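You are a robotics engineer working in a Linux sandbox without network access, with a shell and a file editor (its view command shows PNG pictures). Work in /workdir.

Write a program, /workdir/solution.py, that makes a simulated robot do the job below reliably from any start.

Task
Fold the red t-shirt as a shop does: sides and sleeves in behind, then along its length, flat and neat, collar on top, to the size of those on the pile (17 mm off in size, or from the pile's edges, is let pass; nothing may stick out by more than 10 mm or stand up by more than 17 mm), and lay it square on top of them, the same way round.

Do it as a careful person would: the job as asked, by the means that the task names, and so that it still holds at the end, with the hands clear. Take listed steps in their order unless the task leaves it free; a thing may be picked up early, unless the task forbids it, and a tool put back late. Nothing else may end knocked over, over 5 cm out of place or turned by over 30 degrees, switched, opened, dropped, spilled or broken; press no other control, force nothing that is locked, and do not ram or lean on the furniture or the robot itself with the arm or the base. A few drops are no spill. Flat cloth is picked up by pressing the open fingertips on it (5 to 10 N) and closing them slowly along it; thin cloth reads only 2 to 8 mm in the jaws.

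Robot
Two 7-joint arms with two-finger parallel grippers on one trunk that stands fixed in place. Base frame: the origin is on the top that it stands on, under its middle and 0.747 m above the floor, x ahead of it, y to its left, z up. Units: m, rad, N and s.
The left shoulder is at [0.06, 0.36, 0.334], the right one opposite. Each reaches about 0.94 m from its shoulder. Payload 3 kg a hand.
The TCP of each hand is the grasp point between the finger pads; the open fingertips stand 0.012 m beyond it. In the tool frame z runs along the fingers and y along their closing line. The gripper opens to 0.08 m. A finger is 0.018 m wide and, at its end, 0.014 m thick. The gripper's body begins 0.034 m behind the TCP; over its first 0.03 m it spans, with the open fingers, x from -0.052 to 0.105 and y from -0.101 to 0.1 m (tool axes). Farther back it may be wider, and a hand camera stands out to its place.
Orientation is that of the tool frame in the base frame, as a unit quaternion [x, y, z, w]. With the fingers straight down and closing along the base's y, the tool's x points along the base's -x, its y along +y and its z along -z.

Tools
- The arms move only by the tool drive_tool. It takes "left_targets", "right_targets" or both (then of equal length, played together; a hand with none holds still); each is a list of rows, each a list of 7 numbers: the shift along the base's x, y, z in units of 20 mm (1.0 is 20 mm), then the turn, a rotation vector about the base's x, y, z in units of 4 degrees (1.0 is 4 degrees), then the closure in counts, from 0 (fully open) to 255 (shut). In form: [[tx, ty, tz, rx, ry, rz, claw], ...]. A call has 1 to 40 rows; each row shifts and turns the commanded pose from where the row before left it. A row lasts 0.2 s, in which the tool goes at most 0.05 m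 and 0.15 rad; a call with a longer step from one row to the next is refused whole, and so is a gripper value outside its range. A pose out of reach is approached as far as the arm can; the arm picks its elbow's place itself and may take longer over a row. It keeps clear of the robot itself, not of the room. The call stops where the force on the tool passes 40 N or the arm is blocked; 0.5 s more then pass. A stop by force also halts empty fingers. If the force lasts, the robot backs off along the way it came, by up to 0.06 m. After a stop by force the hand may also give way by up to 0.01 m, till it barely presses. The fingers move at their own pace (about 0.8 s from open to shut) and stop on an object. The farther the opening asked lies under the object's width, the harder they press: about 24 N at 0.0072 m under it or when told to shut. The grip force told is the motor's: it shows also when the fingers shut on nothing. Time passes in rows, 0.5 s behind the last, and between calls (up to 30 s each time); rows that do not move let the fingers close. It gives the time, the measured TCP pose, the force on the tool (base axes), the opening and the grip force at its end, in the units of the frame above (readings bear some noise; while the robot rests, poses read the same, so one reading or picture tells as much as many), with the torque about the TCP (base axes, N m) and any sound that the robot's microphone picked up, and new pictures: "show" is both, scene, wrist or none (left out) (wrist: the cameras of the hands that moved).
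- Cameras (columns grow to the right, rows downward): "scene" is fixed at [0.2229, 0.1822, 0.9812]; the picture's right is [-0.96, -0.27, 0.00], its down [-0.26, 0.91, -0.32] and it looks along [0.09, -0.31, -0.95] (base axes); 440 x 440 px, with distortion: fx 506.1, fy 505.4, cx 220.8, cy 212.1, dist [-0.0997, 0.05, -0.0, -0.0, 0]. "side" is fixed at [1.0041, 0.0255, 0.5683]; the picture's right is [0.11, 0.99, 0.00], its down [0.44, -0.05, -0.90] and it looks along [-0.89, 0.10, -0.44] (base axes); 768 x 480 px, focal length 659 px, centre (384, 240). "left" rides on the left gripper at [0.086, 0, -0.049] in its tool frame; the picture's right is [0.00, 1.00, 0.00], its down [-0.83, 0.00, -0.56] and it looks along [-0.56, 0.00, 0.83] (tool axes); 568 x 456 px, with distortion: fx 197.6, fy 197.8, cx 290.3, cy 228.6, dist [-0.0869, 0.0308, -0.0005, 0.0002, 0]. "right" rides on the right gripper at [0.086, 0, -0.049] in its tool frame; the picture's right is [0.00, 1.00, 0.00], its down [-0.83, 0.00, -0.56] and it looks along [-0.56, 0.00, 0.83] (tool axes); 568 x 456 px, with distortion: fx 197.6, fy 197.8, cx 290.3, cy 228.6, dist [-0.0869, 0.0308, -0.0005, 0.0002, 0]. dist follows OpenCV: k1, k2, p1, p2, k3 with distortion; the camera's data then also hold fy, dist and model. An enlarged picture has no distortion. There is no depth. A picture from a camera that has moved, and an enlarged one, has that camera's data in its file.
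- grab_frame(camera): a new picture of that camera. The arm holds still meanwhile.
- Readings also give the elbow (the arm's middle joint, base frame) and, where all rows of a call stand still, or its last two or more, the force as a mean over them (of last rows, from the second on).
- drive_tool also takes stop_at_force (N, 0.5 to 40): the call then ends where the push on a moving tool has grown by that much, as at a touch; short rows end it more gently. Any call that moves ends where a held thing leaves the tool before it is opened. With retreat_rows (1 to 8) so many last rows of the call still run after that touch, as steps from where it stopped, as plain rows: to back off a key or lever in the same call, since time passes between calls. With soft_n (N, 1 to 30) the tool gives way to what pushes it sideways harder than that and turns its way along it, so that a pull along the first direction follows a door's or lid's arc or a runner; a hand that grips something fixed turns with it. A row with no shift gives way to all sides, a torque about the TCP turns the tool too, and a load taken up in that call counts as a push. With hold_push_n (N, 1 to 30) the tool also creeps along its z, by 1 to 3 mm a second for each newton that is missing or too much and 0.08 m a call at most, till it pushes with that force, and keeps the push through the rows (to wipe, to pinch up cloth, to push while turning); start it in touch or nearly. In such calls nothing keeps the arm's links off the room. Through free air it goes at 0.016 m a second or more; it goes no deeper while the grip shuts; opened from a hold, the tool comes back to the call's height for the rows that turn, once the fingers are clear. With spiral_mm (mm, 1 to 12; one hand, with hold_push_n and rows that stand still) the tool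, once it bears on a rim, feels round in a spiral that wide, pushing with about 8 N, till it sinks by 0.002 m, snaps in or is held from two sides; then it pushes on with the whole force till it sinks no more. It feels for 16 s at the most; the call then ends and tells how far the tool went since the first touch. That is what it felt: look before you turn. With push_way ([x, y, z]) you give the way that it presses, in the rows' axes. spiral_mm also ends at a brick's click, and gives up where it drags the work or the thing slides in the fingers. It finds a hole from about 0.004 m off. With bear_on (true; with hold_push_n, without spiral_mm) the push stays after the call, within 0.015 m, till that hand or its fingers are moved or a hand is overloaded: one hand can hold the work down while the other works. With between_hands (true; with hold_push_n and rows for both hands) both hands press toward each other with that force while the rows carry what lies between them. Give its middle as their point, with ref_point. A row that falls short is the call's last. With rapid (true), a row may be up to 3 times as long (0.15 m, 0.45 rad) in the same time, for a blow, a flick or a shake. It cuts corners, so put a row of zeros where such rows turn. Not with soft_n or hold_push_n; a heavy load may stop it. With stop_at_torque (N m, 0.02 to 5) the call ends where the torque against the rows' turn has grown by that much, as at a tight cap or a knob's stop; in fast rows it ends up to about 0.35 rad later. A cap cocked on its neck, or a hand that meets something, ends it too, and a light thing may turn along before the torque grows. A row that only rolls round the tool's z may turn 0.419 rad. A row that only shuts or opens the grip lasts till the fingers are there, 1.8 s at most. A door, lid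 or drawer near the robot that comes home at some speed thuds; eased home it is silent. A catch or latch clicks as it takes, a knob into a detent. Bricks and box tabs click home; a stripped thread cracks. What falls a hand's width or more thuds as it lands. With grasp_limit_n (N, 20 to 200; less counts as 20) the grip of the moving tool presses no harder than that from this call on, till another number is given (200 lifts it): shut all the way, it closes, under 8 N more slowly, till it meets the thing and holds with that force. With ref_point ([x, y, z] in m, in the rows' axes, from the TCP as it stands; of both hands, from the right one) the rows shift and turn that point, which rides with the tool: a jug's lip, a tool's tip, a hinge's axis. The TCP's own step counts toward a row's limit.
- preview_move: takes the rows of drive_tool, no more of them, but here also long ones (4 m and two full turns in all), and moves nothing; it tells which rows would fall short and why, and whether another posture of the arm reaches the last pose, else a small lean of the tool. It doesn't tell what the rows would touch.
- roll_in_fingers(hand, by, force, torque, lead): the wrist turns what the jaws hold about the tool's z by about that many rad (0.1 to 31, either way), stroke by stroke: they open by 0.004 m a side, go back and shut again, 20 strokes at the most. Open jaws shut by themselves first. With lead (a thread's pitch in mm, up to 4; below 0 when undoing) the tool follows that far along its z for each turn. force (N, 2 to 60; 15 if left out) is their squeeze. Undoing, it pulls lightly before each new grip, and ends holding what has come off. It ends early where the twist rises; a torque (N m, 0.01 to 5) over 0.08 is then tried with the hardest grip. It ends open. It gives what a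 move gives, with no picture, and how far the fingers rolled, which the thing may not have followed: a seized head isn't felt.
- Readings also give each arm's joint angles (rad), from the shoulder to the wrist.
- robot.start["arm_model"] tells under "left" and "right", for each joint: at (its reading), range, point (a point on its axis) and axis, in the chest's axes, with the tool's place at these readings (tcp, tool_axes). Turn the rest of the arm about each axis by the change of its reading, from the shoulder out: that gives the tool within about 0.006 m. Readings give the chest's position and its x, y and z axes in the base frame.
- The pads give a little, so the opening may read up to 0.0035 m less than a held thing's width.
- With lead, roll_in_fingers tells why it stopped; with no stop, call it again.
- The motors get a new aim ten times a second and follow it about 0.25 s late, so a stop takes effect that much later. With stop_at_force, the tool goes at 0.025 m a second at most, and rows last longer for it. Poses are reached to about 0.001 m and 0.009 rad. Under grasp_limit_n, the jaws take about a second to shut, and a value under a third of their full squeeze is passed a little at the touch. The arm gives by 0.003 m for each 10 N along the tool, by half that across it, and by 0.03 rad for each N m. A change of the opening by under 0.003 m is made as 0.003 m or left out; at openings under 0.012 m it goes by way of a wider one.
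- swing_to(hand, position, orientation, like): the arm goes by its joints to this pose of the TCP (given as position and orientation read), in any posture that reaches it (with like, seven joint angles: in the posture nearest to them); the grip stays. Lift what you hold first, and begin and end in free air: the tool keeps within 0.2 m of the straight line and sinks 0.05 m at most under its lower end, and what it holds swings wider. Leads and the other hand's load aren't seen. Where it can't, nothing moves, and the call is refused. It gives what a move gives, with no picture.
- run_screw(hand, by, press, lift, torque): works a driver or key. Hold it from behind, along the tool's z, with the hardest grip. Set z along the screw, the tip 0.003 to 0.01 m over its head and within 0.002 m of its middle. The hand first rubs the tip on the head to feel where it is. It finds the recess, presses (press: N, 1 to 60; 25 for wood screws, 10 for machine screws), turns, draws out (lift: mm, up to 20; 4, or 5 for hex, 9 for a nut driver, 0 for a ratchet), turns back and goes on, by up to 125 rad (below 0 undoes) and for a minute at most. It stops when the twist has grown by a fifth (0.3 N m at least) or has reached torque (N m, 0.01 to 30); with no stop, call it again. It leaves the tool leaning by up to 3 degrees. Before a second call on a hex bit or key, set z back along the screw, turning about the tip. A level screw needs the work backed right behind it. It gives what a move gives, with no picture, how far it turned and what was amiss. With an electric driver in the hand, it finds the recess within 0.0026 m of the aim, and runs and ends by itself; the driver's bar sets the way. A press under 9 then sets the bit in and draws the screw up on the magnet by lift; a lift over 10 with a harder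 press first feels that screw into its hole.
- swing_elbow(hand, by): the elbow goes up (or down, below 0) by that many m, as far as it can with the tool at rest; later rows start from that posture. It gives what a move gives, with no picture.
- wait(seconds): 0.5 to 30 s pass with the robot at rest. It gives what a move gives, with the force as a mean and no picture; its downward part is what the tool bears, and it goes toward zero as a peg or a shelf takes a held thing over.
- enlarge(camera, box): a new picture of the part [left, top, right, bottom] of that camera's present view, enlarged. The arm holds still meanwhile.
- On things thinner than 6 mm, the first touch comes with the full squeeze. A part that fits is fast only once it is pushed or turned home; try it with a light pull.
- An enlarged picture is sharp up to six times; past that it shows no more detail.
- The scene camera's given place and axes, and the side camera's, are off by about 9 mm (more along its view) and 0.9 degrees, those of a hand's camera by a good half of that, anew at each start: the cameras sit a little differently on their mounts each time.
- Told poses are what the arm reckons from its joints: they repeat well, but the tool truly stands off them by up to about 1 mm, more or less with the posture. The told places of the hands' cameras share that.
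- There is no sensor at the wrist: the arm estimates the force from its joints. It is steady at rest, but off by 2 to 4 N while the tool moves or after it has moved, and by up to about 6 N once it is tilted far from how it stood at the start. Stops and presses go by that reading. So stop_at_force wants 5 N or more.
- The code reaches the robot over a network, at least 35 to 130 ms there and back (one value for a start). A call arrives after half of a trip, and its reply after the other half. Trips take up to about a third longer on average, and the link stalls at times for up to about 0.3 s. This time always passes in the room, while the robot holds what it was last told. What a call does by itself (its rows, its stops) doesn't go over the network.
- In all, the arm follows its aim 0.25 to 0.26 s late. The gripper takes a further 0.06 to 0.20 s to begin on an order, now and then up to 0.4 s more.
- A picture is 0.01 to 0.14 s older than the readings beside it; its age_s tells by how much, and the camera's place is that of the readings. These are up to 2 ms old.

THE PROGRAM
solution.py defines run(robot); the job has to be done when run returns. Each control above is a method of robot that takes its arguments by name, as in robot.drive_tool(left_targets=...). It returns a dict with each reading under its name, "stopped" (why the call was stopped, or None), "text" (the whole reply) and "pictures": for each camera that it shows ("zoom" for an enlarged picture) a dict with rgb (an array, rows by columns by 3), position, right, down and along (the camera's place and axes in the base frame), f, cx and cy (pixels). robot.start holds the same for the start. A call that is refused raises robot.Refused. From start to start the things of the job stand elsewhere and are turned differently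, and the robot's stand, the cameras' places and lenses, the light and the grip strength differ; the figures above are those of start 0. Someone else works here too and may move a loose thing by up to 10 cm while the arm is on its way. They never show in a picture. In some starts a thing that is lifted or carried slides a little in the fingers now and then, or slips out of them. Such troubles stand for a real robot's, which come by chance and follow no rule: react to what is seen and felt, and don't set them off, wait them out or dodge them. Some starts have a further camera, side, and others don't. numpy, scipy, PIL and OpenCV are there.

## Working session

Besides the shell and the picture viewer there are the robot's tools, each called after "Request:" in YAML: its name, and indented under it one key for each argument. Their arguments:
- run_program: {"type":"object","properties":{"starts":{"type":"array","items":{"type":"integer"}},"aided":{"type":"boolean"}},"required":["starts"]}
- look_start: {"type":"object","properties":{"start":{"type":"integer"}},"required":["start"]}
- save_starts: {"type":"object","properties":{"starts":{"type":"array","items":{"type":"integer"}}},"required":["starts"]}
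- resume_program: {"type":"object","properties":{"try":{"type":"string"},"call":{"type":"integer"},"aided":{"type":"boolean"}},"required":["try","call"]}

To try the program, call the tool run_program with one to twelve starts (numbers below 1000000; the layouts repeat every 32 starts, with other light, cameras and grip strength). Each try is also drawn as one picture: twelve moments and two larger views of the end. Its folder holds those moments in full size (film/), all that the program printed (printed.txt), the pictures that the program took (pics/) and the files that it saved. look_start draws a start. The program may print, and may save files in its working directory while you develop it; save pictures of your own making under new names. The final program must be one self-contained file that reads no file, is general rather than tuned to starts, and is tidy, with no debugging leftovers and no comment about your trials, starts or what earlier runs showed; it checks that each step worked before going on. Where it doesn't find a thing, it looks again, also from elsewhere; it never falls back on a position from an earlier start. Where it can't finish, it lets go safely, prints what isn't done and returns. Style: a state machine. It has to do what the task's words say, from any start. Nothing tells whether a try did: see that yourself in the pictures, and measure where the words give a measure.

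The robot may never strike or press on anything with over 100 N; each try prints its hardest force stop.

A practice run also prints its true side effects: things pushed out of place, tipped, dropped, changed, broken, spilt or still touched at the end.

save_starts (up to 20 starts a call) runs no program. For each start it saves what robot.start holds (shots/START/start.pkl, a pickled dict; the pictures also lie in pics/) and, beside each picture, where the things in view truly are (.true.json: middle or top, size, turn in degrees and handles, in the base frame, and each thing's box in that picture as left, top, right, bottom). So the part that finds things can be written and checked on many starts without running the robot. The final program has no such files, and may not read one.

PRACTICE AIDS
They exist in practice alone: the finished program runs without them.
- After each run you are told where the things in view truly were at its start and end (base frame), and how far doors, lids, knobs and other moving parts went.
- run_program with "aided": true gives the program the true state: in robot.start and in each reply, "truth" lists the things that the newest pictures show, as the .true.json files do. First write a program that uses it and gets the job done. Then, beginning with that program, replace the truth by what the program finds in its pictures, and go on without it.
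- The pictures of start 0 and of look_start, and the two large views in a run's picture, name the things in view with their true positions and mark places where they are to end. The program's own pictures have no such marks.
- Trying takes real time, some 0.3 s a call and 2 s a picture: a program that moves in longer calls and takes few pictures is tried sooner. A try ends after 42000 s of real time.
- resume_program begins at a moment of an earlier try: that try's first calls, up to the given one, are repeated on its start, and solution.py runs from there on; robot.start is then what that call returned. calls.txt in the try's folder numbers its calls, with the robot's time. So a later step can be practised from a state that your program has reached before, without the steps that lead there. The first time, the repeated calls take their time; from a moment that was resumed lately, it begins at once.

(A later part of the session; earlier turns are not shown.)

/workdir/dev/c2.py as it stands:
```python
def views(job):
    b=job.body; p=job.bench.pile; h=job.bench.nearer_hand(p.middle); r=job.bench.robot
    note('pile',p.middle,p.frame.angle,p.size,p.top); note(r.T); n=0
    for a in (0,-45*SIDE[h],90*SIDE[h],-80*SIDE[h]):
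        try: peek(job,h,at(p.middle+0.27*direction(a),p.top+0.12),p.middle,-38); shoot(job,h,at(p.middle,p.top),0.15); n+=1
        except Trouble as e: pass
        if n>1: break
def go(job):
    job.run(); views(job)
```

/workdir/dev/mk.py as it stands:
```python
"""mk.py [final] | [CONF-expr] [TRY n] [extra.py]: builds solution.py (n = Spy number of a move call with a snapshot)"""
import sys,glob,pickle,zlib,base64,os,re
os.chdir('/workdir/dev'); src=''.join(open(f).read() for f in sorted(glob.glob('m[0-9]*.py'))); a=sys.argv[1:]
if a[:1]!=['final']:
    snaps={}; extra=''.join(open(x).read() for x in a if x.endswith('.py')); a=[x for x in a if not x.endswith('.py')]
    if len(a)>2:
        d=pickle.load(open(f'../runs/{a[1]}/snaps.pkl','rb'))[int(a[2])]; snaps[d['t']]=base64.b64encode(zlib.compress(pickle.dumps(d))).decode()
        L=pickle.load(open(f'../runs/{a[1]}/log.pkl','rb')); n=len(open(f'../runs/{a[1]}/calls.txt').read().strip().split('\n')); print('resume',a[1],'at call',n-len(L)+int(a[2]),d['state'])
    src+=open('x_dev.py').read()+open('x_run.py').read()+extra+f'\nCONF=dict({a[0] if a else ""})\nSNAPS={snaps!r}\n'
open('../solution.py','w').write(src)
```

```bash
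mkdir -p /tmp/w; cd /workdir/dev; wc -l m*.py mk.py c2.py dry.py world.py; cat m00_head.py; cat m10_motion.py
```

```text
   64 m00_head.py
  438 m10_motion.py
   83 m20_camera.py
  266 m30_sight.py
  341 m40_hands.py
  456 m50_job.py
   12 map1.py
   10 mk.py
   10 mk.py
    9 c2.py
   19 dry.py
   66 world.py
 1774 total
import copy
import itertools
import math

import cv2
import numpy as np
from scipy import ndimage, optimize
from scipy.spatial.transform import Rotation

HANDS = ("left", "right")
OTHER = {"left": "right", "right": "left"}
SIDE = {"left": 1.0, "right": -1.0}
UP = np.array([0.0, 0.0, 1.0])
SHUT = 255


class Trouble(Exception):
    """A step did not work out; the message says what is amiss."""


class NoWay(Trouble):
    """A planned move is out of reach or not clear."""


class Lost(Trouble):
    """The t-shirt is not where the hands look for it."""


class Untidy(Trouble):
    """The folds came out so badly that the t-shirt has to be spread out again."""


def unit(v):
    v = np.asarray(v, float)
    return v / max(np.linalg.norm(v), 1e-9)


def norm(v):
    return float(np.linalg.norm(v))


def perp(v):
    return np.array([-v[1], v[0]])


def heading(v):
    return math.degrees(math.atan2(v[1], v[0]))


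def direction(degrees):
    return np.array([math.cos(math.radians(degrees)), math.sin(math.radians(degrees))])


def wrap(degrees):
    return (degrees + 180.0) % 360.0 - 180.0


def at(xy, z):
    return np.array([xy[0], xy[1], z], float)


def claw_for(opening):
    return int(round(SHUT * (1.0 - opening / 0.08)))



# ----------------------------------------------------------------------------------------------
# Arms: kinematics, clearance and motion
#
# A pose is six numbers: the place of the fingertips, then yaw, pitch and roll in degrees. With all
# angles zero the fingers point down and close along y, and the camera is on the side of the robot.
# Pitch tips the wrist away from the camera, roll tips it along the closing line.
# ----------------------------------------------------------------------------------------------

FINGER_END = 0.012
FINGERS_DOWN = np.diag([-1.0, 1.0, -1.0])
# Balls round the wrist, gripper, camera and fingers, in the tool frame: x, y, z, radius.
HAND_BALLS = np.array([
    [0, 0, -0.235, 0.055], [0, 0, -0.185, 0.055], [0, 0, -0.13, 0.062],
    [0, 0.07, -0.068, 0.038], [0, -0.07, -0.068, 0.038], [0, 0.025, -0.068, 0.038],
    [0, -0.025, -0.068, 0.038], [-0.032, 0, -0.066, 0.026], [0.05, 0, -0.08, 0.025],
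    [0.086, 0, -0.058, 0.025], [0, 0.03, -0.015, 0.024], [0, -0.03, -0.015, 0.024]])
# The lowest corners of the gripper's body and camera, in the tool frame.
HAND_CORNERS = np.array([[x, side * y, -0.034] for side in (1, -1)
                         for x, y in ((-0.052, 0.02), (-0.025, 0.1), (0.025, 0.1), (0.105, 0.025))])
LINK_RADII = np.array([0.085, 0.075, 0.07, 0.07, 0.07, 0.068, 0.068, 0.068, 0.065] + [0.052] * 6)
BALL_RADII = np.concatenate([LINK_RADII, HAND_BALLS[:, 3]])
BALL_LINKS = [0, 0, 0, 0, 1, 1, 2, 2, 3] + [4] * 6 + [6] * len(HAND_BALLS)
COLUMN, MOVING, HAND = slice(0, 4), slice(4, None), slice(len(LINK_RADII), None)
# The camera mast on the robot's stand, as balls: x, y, z, radius.
MAST_BALLS = np.array([[0, 0, 0.03, 0.06], [0.03, 0, 0.09, 0.04]]
                      + [[-0.02 - 0.1 * z, 0, z, 0.04] for z in np.arange(0.12, 0.95, 0.07)])


def rotation(poses):
    """Orientation matrices of poses."""
    angles = np.asarray(poses)[..., 3:] * [1, 1, -1]
    matrices = Rotation.from_euler("ZYX", angles.reshape(-1, 3), degrees=True).as_matrix() @ FINGERS_DOWN
    return matrices.reshape(angles.shape[:-1] + (3, 3))


def ball_gap(a, radii_a, b, radii_b):
    """Least gap between two sets of balls; leading axes are kept."""
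    square = (a * a).sum(-1)[..., :, None] + (b * b).sum(-1)[..., None, :] - 2 * a @ np.swapaxes(b, -1, -2)
    return (np.sqrt(np.maximum(square, 0)) - radii_a[:, None] - radii_b).min(axis=(-1, -2))


class Arm:
    """Kinematics of one arm, from the model that the robot tells. Works on many postures at once."""

    def __init__(self, model, chest):
        self.zero = np.array(model["at"])
        self.limits = np.array(model["range"])
        self.limits[3, 0] = 0.75  # a stretched elbow counts as the joint's end
        points, axes = np.array(model["point"]) + chest, np.array([unit(a) for a in model["axis"]])
        self.foot, self.sense = points[0, :2], np.sign(axes[0, 2])
        self.joints = np.stack([np.c_[points, np.ones(7)], np.c_[axes, np.zeros(7)]], -1)
        self.twists = np.zeros((7, 4, 4))
        self.twists[:, :3, :3] = np.cross(np.eye(3), axes[:, None])
        self.twists[:, :3, 3] = np.cross(points, axes)
        self.squares = self.twists @ self.twists
        self.tool = np.eye(4)
        self.tool[:3, :3] = Rotation.from_matrix(np.array(model["tool_axes"]).T).as_matrix()
        self.tool[:3, 3] = np.array(model["tcp"]) + chest
        shoulder, elbow, wrist = points[1], points[3], points[4]
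        fore = axes[4] * np.sign(axes[4] @ (wrist - elbow))
        balls = [at(shoulder, 0.08), at(shoulder, 0.2), shoulder + 0.055 * axes[1], shoulder - 0.055 * axes[1],
                 (shoulder + points[2]) / 2, 0.8 * points[2] + 0.2 * shoulder,
                 elbow + 0.045 * axes[3], elbow - 0.045 * axes[3], wrist - 0.27 * fore]
        balls += [wrist - back * fore + side * wide * axes[5]
                  for back, wide in ((0.17, 0.05), (0.085, 0.065), (0.0, 0.065)) for side in (1, -1)]
        balls += list(self.tool[:3, 3] + HAND_BALLS[:, :3] @ self.tool[:3, :3].T)
        self.ball_points = np.c_[balls, np.ones(len(balls))][..., None]

    def frames(self, q):
        turned = (q - self.zero)[..., None, None]
        frames = np.eye(4) + np.sin(turned) * self.twists + (1 - np.cos(turned)) * self.squares
        for i in range(1, 7):
            frames[..., i, :, :] = frames[..., i - 1, :, :] @ frames[..., i, :, :]
        return frames

    def balls(self, q):
        return (self.frames(q)[..., BALL_LINKS, :3, :] @ self.ball_points)[..., 0]

    def slack(self, q):
        """How far each joint is from its nearer end, and the arm from having shoulder and wrist straight at once."""
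        bent = np.hypot(q[..., 1:2], q[..., 5:6]) + 0.05
        return np.concatenate([np.minimum(q - self.limits[:, 0], self.limits[:, 1] - q), bent], -1)

    def follow(self, q, paths, rounds):
        """Joint angles along paths of poses, reached by the least joint motion as the robot does it."""
        rots = rotation(paths)
        places = paths[..., :3] - FINGER_END * rots[..., 2]
        q = np.tile(q, (len(paths), 1))
        joints, misses = np.empty(paths.shape[:2] + (7,)), np.empty(paths.shape[:2])
        for step in range(paths.shape[1]):
            for _ in range(rounds):
                frames = self.frames(q)
                tool = frames[:, 6] @ self.tool
                spin = rots[:, step] @ np.swapaxes(tool[:, :3, :3], 1, 2)
                error = np.concatenate([places[:, step] - tool[:, :3, 3],
                                        (spin[:, [2, 0, 1], [1, 2, 0]] - spin[:, [1, 2, 0], [2, 0, 1]]) / 2], 1)
                lines = frames[:, :, :3] @ self.joints
                lever, axes = tool[:, None, :3, 3] - lines[..., 0], lines[..., 1]
                jacobian = np.concatenate([axes[..., [1, 2, 0]] * lever[..., [2, 0, 1]]
                                           - axes[..., [2, 0, 1]] * lever[..., [1, 2, 0]], axes], 2)
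                pull = np.linalg.solve(np.swapaxes(jacobian, 1, 2) @ jacobian + 1e-4 * np.eye(6), error[..., None])
                q = q + np.clip((jacobian @ pull)[..., 0], -0.6, 0.6)
            joints[:, step], misses[:, step] = q, np.linalg.norm(error, axis=1)
        return joints, misses

    def posture(self, pose, swivel=0.0):
        """Easy joint angles for a pose, with the elbow swung aside by about so many rad."""
        bearing = heading(pose[:2] - self.foot)
        roll = self.limits[6].mean() + math.radians(
            wrap(self.sense * (bearing - pose[3]) - math.degrees(self.limits[6].mean())))
        seed = np.array([self.sense * math.radians(bearing) - 0.9 * swivel, 0.3, swivel, 2.2, 0.0, 1.0, roll])
        return self.follow(seed, pose[None, None], 12)[0][0, 0]


class Way:
    """A waypoint of one hand.

    Without a place the hand stays where it is. Without a yaw it keeps the one it has, plus spin.
    give tells by how many degrees yaw, pitch and roll may depart from these wishes at little cost;
    with give=None the whole orientation stays as it was, but for spin. lean tips the wrist along
    the base's x and y by so many degrees, whatever the yaw.
    """

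    def __init__(self, tip=None, yaw=None, pitch=0.0, roll=0.0, give=None, spin=0.0, lean=(0.0, 0.0),
                 claw=None, rows=1, speed=0.24):
        self.tip, self.yaw, self.pitch, self.roll, self.give = tip, yaw, pitch, roll, give
        self.spin, self.lean, self.claw, self.rows, self.speed = spin, lean, claw, rows, speed


EXACT, FREE, LEVEL = (0, 0, 0), (60, 40, 30), (25, 30, 0)
# First guesses of the search for orientations: shares of the give in yaw, pitch and roll of both hands.
SCATTER = np.random.default_rng(0).normal(0.0, 0.5, (48, 6))


def rest_place(hand):
    return np.array([0.42, 0.2 * SIDE[hand], 0.36])


class Stance:
    """What a hand is told, and the joint angles that go with it."""

    def __init__(self, pose, claw, q):
        self.pose, self.claw, self.q = pose, claw, q


class Plan:
    """The chosen one of several moves: its number, cost and waypoints, and the stances at the first of them."""

    def __init__(self, index, cost, ways, first):
        self.index, self.cost, self.ways, self.first = index, cost, ways, first


class Body:
    """Moves the hands along waypoints, choosing their orientations so that the arms reach and keep clear."""

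    def __init__(self, robot):
        self.robot = robot
        chest = np.array(robot.start["chest position"])
        self.arms = {h: Arm(robot.start["arm_model"][h], chest) for h in HANDS}
        self.walls = [(np.array([-1.0, 0.0]), 0.2)]
        self.table = 0.0
        self.pile = None
        self.last = robot.start
        self.now = {h: Stance(np.zeros(6), 0 if self.opening(h) > 0.02 else SHUT, None) for h in HANDS}
        self.take_reading(robot.start, HANDS)

    def opening(self, hand):
        return self.last[hand + "_opening"]

    def tip(self, hand):
        """The measured place of the fingertips."""
        along = Rotation.from_quat(self.last[hand + "_orientation"]).apply(UP)
        return np.array(self.last[hand + "_position"]) + FINGER_END * along

    def take_reading(self, reply, reset=()):
        self.last = reply
        for hand, old in self.now.items():
            pose = old.pose
            if hand in reset:
                matrix = Rotation.from_quat(reply[hand + "_orientation"]).as_matrix() @ FINGERS_DOWN
                yaw, pitch, roll = Rotation.from_matrix(matrix).as_euler("ZYX", degrees=True)
                pose = np.r_[self.tip(hand), pose[3] + wrap(yaw - pose[3]), pitch, -roll]
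            self.now[hand] = Stance(pose, old.claw, np.array(reply[hand + "_joint angles"]))

    def room(self, balls):
        """The gaps from an arm's balls to the walls, to the mast and from its hand to its own column."""
        moving, radii = balls[..., MOVING, :], BALL_RADII[MOVING]
        gaps = [(far - moving[..., :2] @ normal - radii).min(-1) for normal, far in self.walls]
        gaps.append(ball_gap(moving, radii, MAST_BALLS[:, :3], MAST_BALLS[:, 3]))
        gaps.append(ball_gap(balls[..., HAND, :], BALL_RADII[HAND], balls[..., COLUMN, :], BALL_RADII[COLUMN]))
        return np.stack(gaps, -1)

    def margins(self, paths, start, rounds):
        """Follows paths on the model. Gives the joint angles and, for each step, what is left to each limit."""
        joints, balls, left = {}, {}, {}
        for hand, arm in self.arms.items():
            if hand not in paths:
                balls[hand] = arm.balls(start[hand].q)
                continue
            q, misses = arm.follow(start[hand].q, paths[hand], rounds)
            joints[hand], balls[hand] = q, arm.balls(q)
            corners = paths[hand][..., None, :3] + (HAND_CORNERS - FINGER_END * UP) @ np.swapaxes(
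                rotation(paths[hand]), -1, -2)
            floor = corners[..., 2] - np.minimum(self.table, paths[hand][..., 2:3])
            if self.pile is not None:
                floor = np.minimum(floor, self.pile.distance(corners))
            left.update({(hand, "reach"): arm.slack(q), (hand, "aim"): -misses[..., None],
                         (hand, "room"): self.room(balls[hand]), (hand, "floor"): floor})
        left["other", "room"] = ball_gap(balls["left"], BALL_RADII, balls["right"], BALL_RADII)[..., None]
        return joints, left

    def keys(self, hand, pose, ways):
        """The wished poses from this one on, and for each open choice how it changes them."""
        poses, choices = [pose], []
        for i, way in enumerate(ways, 1):
            pose = pose.copy()
            pose[:3] = pose[:3] if way.tip is None else way.tip
            pose[3] = (pose[3] if way.yaw is None else way.yaw) + way.spin
            if way.give is not None:
                outward = pose[:2] - self.arms[hand].foot
                lean = np.interp(norm(outward), [0.15, 0.22, 0.32, 0.45, 0.7, 0.8, 0.9], [40, 28, 14, 0, 0, -15, -45])
                easy = lean * direction(heading(outward) - pose[3]) * (np.array(way.give[1:]) >= 20)
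                pose[4:] = easy + [way.pitch, way.roll] + norm(way.lean) * direction(heading(way.lean) - pose[3])
                for column, give in enumerate(way.give, 3):
                    if give:
                        effect = np.zeros((len(ways) + 1, 6))
                        for j in range(i, len(ways) + 1):
                            later = ways[j - 1]
                            if j > i and (later.yaw is not None if column == 3 else later.give is not None):
                                break
                            effect[j, column] = give
                        choices.append((column - 3, effect))
            poses.append(pose)
        return np.array(poses), choices

    @staticmethod
    def blend(counts):
        """The matrix that spreads key poses evenly over so many steps each."""
        marks = np.concatenate([i + np.arange(1, n + 1) / n for i, n in enumerate(counts)])
        return np.maximum(0, 1 - np.abs(marks[:, None] - np.arange(len(counts) + 1)))

    @staticmethod
    def evened(ways):
        length = max(len(w) for w in ways.values())
        return {h: list(w) + [Way()] * (length - len(w)) for h, w in ways.items()}

    def arrange(self, ways, start=None, rounds=7):
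        """Settles the open orientations. Gives the cost and waypoints with nothing left open."""
        start, ways = start or self.now, self.evened(ways)
        keys, effects = {}, []
        for hand in ways:
            keys[hand], choices = self.keys(hand, start[hand].pose, ways[hand])
            effects += [(hand, *choice) for choice in choices]
        count = len(effects)
        basis = {h: np.array([e * (owner == h) for owner, _, e in effects]).reshape(count, *keys[h].shape) for h in ways}
        steps = np.max([np.maximum(np.linalg.norm(np.diff(k[:, :3], axis=0), axis=1) / 0.07,
                                   np.abs(np.diff(k[:, 3:], axis=0)).max(axis=1) / 25) for k in keys.values()], axis=0)
        opened = np.any([[bool(w.give and any(w.give)) for w in ways[h]] for h in ways], axis=0)
        blend = self.blend(np.maximum(np.ceil(steps), 1 + opened).astype(int))
        wanted = {"reach": (0.18, 0.06), "aim": (-0.02, 0.01), "room": (0.035, 0.012), "floor": (0.014, 0.005)}

        def strains(x):
            paths = {h: blend @ (keys[h] + np.tensordot(x, basis[h], 1)) for h in ways}
            joints, left = self.margins(paths, start, 2)
            parts = [np.maximum(0, wanted[kind][0] - value) / wanted[kind][1] for (_, kind), value in left.items()]
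            for hand, q in joints.items():
                parts += [np.diff(q, axis=1) / 1.2, q[:, -1:, 2] / 1.5]
            return np.concatenate([x] + [p.reshape(len(x), -1) for p in parts], axis=1)

        x = np.zeros(count)
        cost = float((strains(x[None]) ** 2).sum())
        if cost > 12 and count:
            groups = [3 * HANDS.index(hand) + column for hand, column, _ in effects]
            trials = np.vstack([x, SCATTER[:, groups]])
            costs = (strains(trials) ** 2).sum(axis=1)
            x, cost = trials[costs.argmin()], float(costs.min())
        for _ in range(rounds if count and cost > 1 else 0):
            probe = strains(x + np.vstack([np.zeros(count), 0.02 * np.eye(count)]))
            slope = (probe[1:] - probe[0]) / 0.02
            trials = np.array([x - np.linalg.solve(slope @ slope.T + damping * np.eye(count), slope @ probe[0])
                               for damping in (0.0, 1.0, 4.0, 16.0, 64.0, 256.0, 2000.0, 20000.0)])
            costs = (strains(trials) ** 2).sum(axis=1)
            gain = cost - costs.min()
            if gain > 0:
                x, cost = trials[costs.argmin()], float(costs.min())
            if gain < 0.05 + 0.01 * cost:
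                break
        settled = {}
        for hand in ways:
            poses = (keys[hand] + np.tensordot(x, basis[hand], 1))[1:]
            settled[hand] = [Way(p[:3], *p[3:], EXACT, claw=w.claw, rows=w.rows, speed=w.speed)
                             for p, w in zip(poses, ways[hand])]
        return cost, settled

    def rows(self, ways, start=None, strict=False):
        """One stance for each row of the move, checked on the model. Raises NoWay.

        Unless strict, a limit that is passed already at the start may stay so.
        """
        start, ways = start or self.now, self.evened(ways)
        keys = {h: self.keys(h, start[h].pose, w)[0] for h, w in ways.items()}
        counts = np.max([[max(way.rows, norm(step[:3]) / (0.2 * way.speed), norm(step[3:]) / 8.0) - 1e-6
                          for way, step in zip(ways[h], np.diff(keys[h], axis=0))] for h in ways], axis=0)
        counts = np.ceil(counts).astype(int)
        paths = {h: np.vstack([k[:1], self.blend(counts) @ k])[None] for h, k in keys.items()}
        joints, left = self.margins(paths, start, 3)
        least = {"reach": (0.03, 0.01), "aim": (-0.006, 0.0), "room": (0.008, 0.002), "floor": (0.002, 0.002)}
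        for (hand, kind), value in left.items():
            bound, play = least[kind]
            short = (value[0] < (bound if strict else np.minimum(bound, value[0, 0] - play))).any(axis=1)
            if short.any():
                place = paths.get(hand, next(iter(paths.values())))[0, short.argmax(), :3]
                raise NoWay(f"not enough {kind} for the {hand} arm near {np.round(place, 2)}")
        stances = {}
        for hand in ways:
            claw, claws = start[hand].claw, []
            for way, n in zip(ways[hand], counts):
                claw = claw if way.claw is None else way.claw
                claws += [claw] * n
            stances[hand] = [Stance(*s) for s in zip(paths[hand][0, 1:], claws, joints[hand][0, 1:])]
        return stances

    def foresee(self, ways, start=None):
        """The stances of both hands after these waypoints. Raises NoWay."""
        start = start or self.now
        stances = self.rows(ways, start)
        return {h: stances[h][-1] if h in stances else start[h] for h in HANDS}

    def plan(self, options, enough=14.0):
        """The easiest of several moves that begin with the hands empty, from any posture. Raises NoWay."""
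        best, why = None, NoWay("there is no move to choose from")
        for swivel in (0.0, 0.5, -0.5):
            for index, ways in enumerate(options):
                start = dict(self.now)
                for hand, (first, *_) in ways.items():
                    pose = self.keys(hand, start[hand].pose, [first])[0][1]
                    start[hand] = Stance(pose, start[hand].claw, self.arms[hand].posture(pose, swivel))
                cost, settled = self.arrange(ways, start)
                if best is None or cost < best.cost:
                    try:
                        start = self.foresee({h: w[:1] for h, w in settled.items()}, start)
                        self.rows(settled, start, strict=True)
                    except NoWay as refusal:
                        why = refusal
                        continue
                    best = Plan(index, cost, settled, {h: start[h] for h in ways})
                    if cost < enough:
                        return best
            if best is not None and best.cost < 4 * enough:
                break
        if best is None:
            raise why
        return best

    def swing_room(self, hand, q, others):
        """The least clearance while one arm swings by its joints to these angles."""
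        arm, other = self.arms[hand], OTHER[hand]
        balls = arm.balls(np.linspace(self.now[hand].q, q, 14)[1:])
        gaps = [self.room(balls).min(), (balls[:, HAND, 2] - BALL_RADII[HAND]).min() - self.table - 0.05,
                ball_gap(balls, BALL_RADII, self.arms[other].balls(others[other].q), BALL_RADII).min()]
        return min(gaps)

    def begin(self, plan):
        """Takes the hands to a plan's first waypoints: straight where that leaves the arms at ease, else by swings."""
        for hand, stance in plan.first.items():
            self.now[hand].pose[3] += 360 * round((stance.pose[3] - self.now[hand].pose[3]) / 360)

        def least_room(order):
            stances = dict(self.now)
            gaps = []
            for hand in order:
                gaps.append(self.swing_room(hand, plan.first[hand].q, stances))
                stances[hand] = plan.first[hand]
            return min(gaps)

        order = max(itertools.permutations(plan.first), key=least_room)
        can_swing = least_room(order) > 0.003
        try:
            self.rows(plan.ways)
            if not can_swing or self.arrange(plan.ways)[0] < 1.3 * plan.cost + 8:
                return self.move({h: w[:1] for h, w in plan.ways.items()})
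        except NoWay:
            if not can_swing:
                return self.begin_from_afar(plan)
        return self.swing(plan.first, order)

    def begin_from_afar(self, plan):
        """Draws the hands back into the open, takes up a plan's postures there and goes on to its first waypoints."""
        outward = {h: [Way(rest_place(h))] for h in plan.first}
        stances = self.foresee(outward, {**self.now, **plan.first})
        return (self.move({h: [Way(rest_place(h), give=FREE)] for h in plan.first}) or self.swing(stances, plan.first)
                or self.move({h: w[:1] for h, w in plan.ways.items()}))

    def swing(self, stances, order):
        for hand in order:
            pose, matrix = stances[hand].pose, rotation(stances[hand].pose)
            try:
                reply = self.robot.swing_to(hand=hand, position=(pose[:3] - FINGER_END * matrix[:, 2]).tolist(),
                                            orientation=Rotation.from_matrix(matrix).as_quat().tolist(),
                                            like=stances[hand].q.tolist())
            except self.robot.Refused as refusal:
                raise NoWay(f"the {hand} arm can't swing there") from refusal
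            self.now[hand].pose = pose.copy()
            self.take_reading(reply, (hand,))
            if reply["stopped"]:
                return reply["stopped"]
        return None

    def move(self, ways, **options):
        """Drives the hands along the waypoints. Gives the reason where the move was stopped, else None."""
        if any(w.give and any(w.give) for hand in ways for w in ways[hand]):
            ways = self.arrange(ways)[1]
        stances = self.rows(ways)
        length = len(next(iter(stances.values())))
        for first in range(0, length, 40):
            call = {k: v for k, v in options.items() if k != "show" or first + 40 >= length}
            for hand in ways:
                part = [self.now[hand]] + stances[hand][first:first + 40]
                poses = np.array([s.pose for s in part])
                rots = rotation(poses)
                shifts = np.diff(poses[:, :3] - FINGER_END * rots[..., 2], axis=0)
                spins = Rotation.from_matrix(rots[1:] @ np.swapaxes(rots[:-1], 1, 2)).as_rotvec()
                if np.linalg.norm(shifts, axis=1).max() > 0.0499 or np.linalg.norm(spins, axis=1).max() > 0.149:
                    call["rapid"] = True
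                call[hand + "_targets"] = [[*map(float, shift / 0.02), *map(float, np.degrees(spin) / 4), int(s.claw)]
                                           for shift, spin, s in zip(shifts, spins, part[1:])]
                self.now[hand] = part[-1]
            reply = self.robot.drive_tool(**call)
            unsure = reply["stopped"] or "hold_push_n" in options or "out of reach" in reply["text"]
            self.take_reading(reply, tuple(ways) if unsure else ())
            if reply["stopped"]:
                return reply["stopped"]
        return None

    def wait(self, seconds):
        self.take_reading(self.robot.wait(seconds=seconds))
```

```bash
cd /workdir/dev; cat m20_camera.py m30_sight.py
```

```text
# ----------------------------------------------------------------------------------------------
# Pictures
# ----------------------------------------------------------------------------------------------

class Picture:
    """A picture with the data of its camera."""

    def __init__(self, data):
        self.rgb = np.ascontiguousarray(data["rgb"], np.uint8)
        self.position = np.array(data["position"], float)
        self.axes = np.array([data["right"], data["down"], data["along"]], float)
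        self.focal = np.array([data["f"], data.get("fy", data["f"])], float)
        self.centre = np.array([data["cx"], data["cy"]], float)
        self.dist = np.array(data.get("dist", np.zeros(5)), float)
        self.size = np.array(self.rgb.shape[1::-1])

    def project(self, points):
        local = (np.asarray(points, float) - self.position) @ self.axes.T
        depth = np.maximum(local[..., 2], 1e-3)
        x, y = local[..., 0] / depth, local[..., 1] / depth
        k1, k2, p1, p2, k3 = self.dist
        r2 = x * x + y * y
        gain = 1 + r2 * (k1 + r2 * (k2 + r2 * k3))
        bent = np.stack([x * gain + 2 * p1 * x * y + p2 * (r2 + 2 * x * x),
                         y * gain + p1 * (r2 + 2 * y * y) + 2 * p2 * x * y], -1)
        return np.where(((local[..., 2] > 0.01) & (r2 < 6))[..., None], bent * self.focal + self.centre, -1e4)

    def unhidden(self, points):
        """Which of these points a hand's camera sees clear of its own fingers."""
        local = (points - self.position) @ self.axes.T
        return local[..., 1] < 0.26 * local[..., 2]

    def on_plane(self, points, height):
        """Where the lines of sight through these points meet the level plane at that height."""
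        rays = np.asarray(points, float) - self.position
        return self.position[:2] + rays[..., :2] * ((height - self.position[2]) / rays[..., 2:3])


class Grid:
    """Square cells on a level plane; rows run along the base's x and columns along its y."""

    def __init__(self, low, high, cell):
        self.low, self.cell = np.array(low, float), cell
        self.shape = tuple(int(round(n)) for n in (np.array(high) - self.low) / cell)
        self.xy = self.low + np.moveaxis(np.indices(self.shape), 0, -1) * cell

    def index(self, xy):
        return (np.asarray(xy, float) - self.low) / self.cell

    def sample(self, layer, xy, outside=0.0):
        where = self.index(xy)
        return ndimage.map_coordinates(layer, [where[..., 0], where[..., 1]], order=1, cval=outside)

    def disc(self, radius):
        n = 2 * max(1, int(round(radius / self.cell))) + 1
        return cv2.getStructuringElement(cv2.MORPH_ELLIPSE, (n, n))

    def flatten(self, picture, height):
        """The picture as it lies on the plane, and which cells it covers."""
        pixels = picture.project(np.dstack([self.xy, np.full(self.shape, height)])).astype(np.float32)
        seen = ((pixels >= 1) & (pixels < picture.size - 2)).all(axis=2)
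        return cv2.remap(picture.rgb, pixels[..., 0], pixels[..., 1], cv2.INTER_LINEAR), seen

def camera_shift(picture, pose):
    """How far a hand's camera sits off its told place, in tool axes, going by the ends of the dark open fingers."""
    rim = [[[0.008, side * y, -0.0025], [0.001, 0, 0.001]] for side in (1, -1) for y in np.linspace(0.043, 0.051, 5)]
    rim += [[[x, side * 0.04, -0.0025], [0, -side * 0.0014, 0]] for side in (1, -1) for x in np.linspace(-0.007, 0, 5)]
    rim, outward = np.moveaxis(rim, 1, 0)
    shade = cv2.GaussianBlur(np.log(picture.rgb.mean(axis=2) + 10), (0, 0), 0.006 * picture.focal[0])

    def shades(points):
        pixels = picture.project(pose[:3] + points @ rotation(pose).T)
        return ndimage.map_coordinates(shade, [pixels[..., 1], pixels[..., 0]], order=1, mode="nearest")

    shift = np.zeros(3)
    for reach, count in ((0.015, 21), (0.002, 15)):
        shifts = shift + np.array(list(itertools.product(np.linspace(-reach, reach, count), repeat=3)))[:, None]
        contrasts = np.minimum(shades(rim + outward - shifts) - shades(rim - outward - shifts), 1.2).mean(axis=1)
        shift = shifts[contrasts.argmax(), 0]
    return shift if contrasts.max() > 0.3 else np.zeros(3)




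def tones(rgb, ground):
    """The colours in units of the table top's, which is the bright part of the given cells."""
    values = rgb[ground].astype(np.float32)
    white = np.median(values[values[:, 1] >= np.percentile(values[:, 1], 80)], axis=0)
    return np.moveaxis((cv2.GaussianBlur(rgb.astype(np.float32), (0, 0), 0.7) + 3) / (white + 3), 2, 0)


def is_red(red, green, blue):
    return (red > 1.32 * green) & (red > 1.28 * blue) & (green < 1.9 * blue)


def is_blue(red, green, blue):
    return (blue > 1.35 * red) & (blue > 1.16 * green)


def largest_patch(mask):
    """The largest connected part of a mask, with its holes filled."""
    mask = cv2.morphologyEx(mask.astype(np.uint8), cv2.MORPH_OPEN, np.ones((3, 3), np.uint8))
    contours = cv2.findContours(mask, cv2.RETR_EXTERNAL, cv2.CHAIN_APPROX_SIMPLE)[0]
    patch = np.zeros_like(mask)
    if contours:
        cv2.drawContours(patch, [max(contours, key=cv2.contourArea)], 0, 1, -1)
    return patch > 0


# ----------------------------------------------------------------------------------------------
# Shapes
#
# A place on a shirt is two numbers: how far up from the hem, and how far to the left of the middle.
# ----------------------------------------------------------------------------------------------

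BODY, SHOULDER, LENGTH = 0.156, 0.419, 0.436
SLEEVE_TIP = np.array([0.33, 0.248])
HALF_SHIRT = np.array([[0, BODY], [0.253, BODY], [0.25, 0.199], SLEEVE_TIP, [0.384, 0.16], [0.421, 0.07],
                       [LENGTH, 0.054], [0.425, 0.03]])
PACKET = np.array([0.229, 0.189])


def pattern(right=-1.0, left=1.0, bottom=0.0):
    """Points evenly spread round a t-shirt that is cut off at these lines."""
    corners = np.vstack([HALF_SHIRT, HALF_SHIRT[::-1] * [1, -1]])
    for column, bound, sign in ((1, right, 1), (1, left, -1), (0, bottom, 1)):
        kept = []
        for a, b in zip(corners, np.roll(corners, -1, axis=0)):
            in_a, in_b = sign * (a[column] - bound), sign * (b[column] - bound)
            kept += [a] if in_a >= 0 else []
            kept += [a + (b - a) * in_a / (in_a - in_b)] if in_a * in_b < 0 else []
        corners = np.array(kept)
    corners = np.vstack([corners, corners[:1]])
    run = np.r_[0, np.cumsum(np.linalg.norm(np.diff(corners, axis=0), axis=1))]
    marks = np.arange(0, run[-1], 0.006)
    return np.c_[np.interp(marks, run, corners[:, 0]), np.interp(marks, run, corners[:, 1])]


def packet_pattern():
    """Points round a folded t-shirt, counted from the middle of its fold."""
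    return pattern(-PACKET[1] / 2, PACKET[1] / 2, LENGTH - PACKET[0]) - [LENGTH - PACKET[0], 0]


class Frame:
    """A shirt's own axes on the table: the origin, the heading from hem to collar, and the scales."""

    def __init__(self, origin, angle, scale=(1.0, 1.0)):
        self.origin, self.angle, self.scale = np.array(origin, float), float(angle), np.array(scale, float)
        self.axes = np.array([direction(angle), direction(angle + 90)])

    def place(self, own):
        return self.origin + (np.asarray(own, float) * self.scale) @ self.axes

    def own(self, xy):
        return (np.asarray(xy, float)[..., :2] - self.origin) @ self.axes.T / self.scale


class Outline:
    """A patch of one colour on a level plane, as far as all the pictures agree on it."""

    def __init__(self, pictures, colour, height, table, grid):
        self.grid, self.height = grid, height
        on_table = table.inset(grid.xy) > 0.002
        self.seen, coloured, ruled_out = np.zeros((3, *grid.shape), bool)
        for picture in pictures:
            rgb, seen = grid.flatten(picture, height)
            seen &= on_table & picture.unhidden(np.dstack([grid.xy, np.full(grid.shape, height)]))
            if seen.any():
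                mask = seen & colour(*tones(rgb, seen))
                coloured |= mask
                ruled_out |= seen & ~ndimage.binary_fill_holes(mask)
                self.seen |= seen
        self.mask = largest_patch(self.seen & ~ruled_out)
        self.area = self.mask.sum() * grid.cell ** 2
        self.printed = (self.mask & ~coloured).sum() * grid.cell ** 2
        self.points = grid.xy[self.mask]
        self.middle = self.points.mean(axis=0) if self.area else None
        inside, outside, in_view = (cv2.distanceTransform(m.astype(np.uint8), cv2.DIST_L2, 5)
                                    for m in (self.mask | ~self.seen, ~self.mask, self.seen))
        self.depths = grid.cell * np.where(self.mask, inside - 0.5, 0.5 - outside)
        self.in_view = grid.cell * in_view

    def depth(self, xy):
        """How far inside the patch these places are."""
        return self.grid.sample(self.depths, xy, -0.1)

    def shows(self, xy):
        return self.grid.sample(self.in_view, xy) > 0.006

    def agreement(self, xy, within=0.007):
        """For each of these places, how well it lies on the outline, from 0 to 1; unseen ones count a half."""
        return np.where(self.shows(xy), np.exp(-(self.depth(xy) / within) ** 2), 0.5)

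    def refine(self, frame, points):
        """The frame near this one in which the points lie best on the outline."""
        middle = points.mean(axis=0)

        def framed(x):
            trial = Frame((0, 0), frame.angle + 300 * x[2], frame.scale * (1 + 5 * x[3:]))
            return Frame(frame.place(middle) + x[:2] - trial.place(middle), trial.angle, trial.scale)

        def gaps(x):
            trial = framed(x)
            xy = trial.place(points)
            return np.r_[self.depth(xy) * self.shows(xy), np.repeat(0.015 * (trial.scale - 1), 8)]

        x = np.zeros(5)
        for softness in (0.01, 0.003):
            x = optimize.least_squares(gaps, x, loss="cauchy", f_scale=softness, x_scale=0.01, max_nfev=15).x
        return framed(x)

    def fit(self, points, angles=range(0, 360, 4)):
        """The frame in which a pattern lies best on the outline, going by its lower edge."""
        angles, cells, bottom = np.array(angles, float), self.points[::5], points[:, 0].min()
        low = points[points[:, 0] < bottom + 0.1, 1]
        frames = []
        for angle in angles:
            own = Frame((0, 0), angle).own(cells)
            edge = np.percentile(own[:, 0], 2) - 0.006
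            across = np.percentile(own[own[:, 0] < edge + 0.1, 1], [2, 98]).mean()
            frames.append(Frame(Frame((0, 0), angle).place([edge - bottom, across - (low.min() + low.max()) / 2]), angle))
        scores = np.array([self.agreement(f.place(points), 0.014).mean() for f in frames])
        best = []
        while len(best) < 4 and scores.max() > 0:
            best.append(self.refine(frames[scores.argmax()], points))
            scores[np.abs(wrap(angles - angles[scores.argmax()])) < 25] = 0
        return max(best, key=lambda f: self.agreement(f.place(points), 0.005).mean() - np.abs(f.scale - 1).sum())

    def tip(self, place, inset):
        """A place to pinch the corner near this place, and the heading in which that corner points."""
        near = self.points[np.linalg.norm(self.points - place, axis=1) < 0.04]
        outward = unit(place - near.mean(axis=0))
        return place - inset * outward, heading(outward)

    def edge(self, frame, axis, side, first, last):
        """The frame's own places on the edge that faces along one of its axes, from first to last on the other."""
        own = frame.own(self.points)
        slices = [own[np.abs(own[:, 1 - axis] - mark) < 0.003] for mark in np.arange(first, last, 0.006)]
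        places = np.reshape([cells[np.argmax(side * cells[:, axis])] for cells in slices if len(cells)], (-1, 2))
        places = places[self.shows(frame.place(places))]
        if len(places) < len(slices) / 3:
            raise Untidy("the t-shirt has lost its shape")
        return places

    def farthest(self, place):
        return self.points[np.linalg.norm(self.points - place, axis=1).argmax()]


# ----------------------------------------------------------------------------------------------
# The table and the pile
# ----------------------------------------------------------------------------------------------

# The plates under the arms: the middle of the left one, and half their size.
PLATE, PLATE_HALF = np.array([0.03, 0.36]), np.array([0.13, 0.10])
# How far under its top a folded shirt is widest.
ROUNDING = 0.009


def box_distance(offsets, half):
    beyond = np.abs(offsets) - half
    return np.linalg.norm(np.maximum(beyond, 0), axis=-1) + np.minimum(beyond.max(axis=-1), 0)


def beside_plates(xy):
    return box_distance(np.stack([xy[..., 0], np.abs(xy[..., 1])], -1) - PLATE, PLATE_HALF)


class Table:
    """The top that the robot stands on: its height, its front edge and its sides."""

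    def __init__(self, pictures):
        self.height = -0.005
        grid, slopes = Grid((-0.1, -0.9), (0.9, 0.9), 0.004), []
        for picture in pictures:
            rgb, seen = grid.flatten(picture, self.height)
            tone = cv2.GaussianBlur(np.log(rgb.astype(np.float32) + 12), (0, 0), 1.0)
            slopes.append((*np.gradient(tone, axis=(0, 1)), cv2.erode(seen.astype(np.uint8), grid.disc(0.012))))

        def nearest_edge(angles, fars, along):
            """Heading and distance of the nearest long straight edge, and how clear it is."""
            score = np.zeros((len(angles), len(fars)))
            for row, normal in zip(score, map(direction, angles)):
                cells = np.round(grid.index(fars[:, None, None] * normal + along[:, None] * perp(normal))).astype(int)
                cells = tuple(np.moveaxis(np.clip(cells, 0, np.array(grid.shape) - 1), 2, 0))
                edges = [(np.linalg.norm(dx[cells] * normal[0] + dy[cells] * normal[1], axis=-1)
                          - 2 * np.linalg.norm(dy[cells] * normal[0] - dx[cells] * normal[1], axis=-1)) * seen[cells]
                         for dx, dy, seen in slopes]
                row += np.clip(np.max(edges, axis=0) / 0.06, 0, 1).mean(axis=1)
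            profile = score.max(axis=0)
            first = int(np.argmax(profile > 0.7 * profile.max()))
            peak = first + int(np.argmax(profile[first:first + 8]))
            return angles[np.argmax(score[:, peak])], fars[peak], profile[peak]

        angle, self.far, _ = nearest_edge(np.arange(-45, 45.1), np.arange(0.24, 0.86, 0.004), np.arange(-0.42, 0.421, 0.012))
        self.normal, self.sides = direction(angle), []
        for side in (1, -1):
            outward = side * perp(self.normal)
            least = PLATE * [1, side] @ outward + 0.08
            _, far, clear = nearest_edge([heading(outward)], np.arange(least + 0.03, 0.82, 0.004),
                                         -side * (self.far - np.arange(0.02, 0.3, 0.008)))
            self.sides.append((outward, far if clear > 0.6 else least))

    def inset(self, xy):
        return self.far - np.asarray(xy)[..., :2] @ self.normal


class Pile:
    """The folded shirts: the height of their top, and its frame with the origin in the middle of the fold."""

    def __init__(self, pictures, table):
        wide = Grid((-0.1, -0.85), (0.8, 0.85), 0.005)
        found = max((Outline([p], is_blue, table.height + 0.05, table, wide) for p in pictures), key=lambda o: o.area)
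        if found.area < 0.02:
            raise Trouble("the pile is not in sight")
        self.middle, self.top = found.middle, table.height + 0.06
        self.measure(pictures, table)

    def outline(self, pictures, table):
        return Outline(pictures, is_blue, self.top - ROUNDING, table, Grid(self.middle - 0.25, self.middle + 0.25, 0.0015))

    def measure(self, pictures, table):
        outline, points = self.outline(pictures, table), packet_pattern()
        if outline.area < 0.02:
            raise Trouble("the pile is not in sight")
        frame = outline.fit(points)
        self.frame, self.size = Frame(frame.origin, frame.angle), PACKET * frame.scale
        self.middle = self.frame.place([self.size[0] / 2, 0])

    def measure_height(self, first, second, table):
        """Sets the height at which two pictures from places side by side agree."""
        middles = [self.outline([p], table).middle for p in (first, second)]
        if any(middle is None for middle in middles):
            raise Trouble("the pile is not in sight")
        base = (second.position - first.position)[:2]
        parallax = (middles[0] - middles[1]) @ base / (base @ base)
        self.top += (first.position[2] - self.top + ROUNDING) * parallax / (1 + parallax)

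    def moved(self, own):
        """The pile as it would stand after this shift along its own axes."""
        pile, shift = copy.copy(self), np.asarray(own, float) @ self.frame.axes
        pile.frame, pile.middle = Frame(self.frame.origin + shift, self.frame.angle), self.middle + shift
        return pile

    def beside(self, xy):
        return box_distance(self.frame.own(xy) - [self.size[0] / 2, 0], self.size / 2 + 0.008)

    def distance(self, points):
        return np.maximum(self.beside(points), points[..., 2] - self.top)
```

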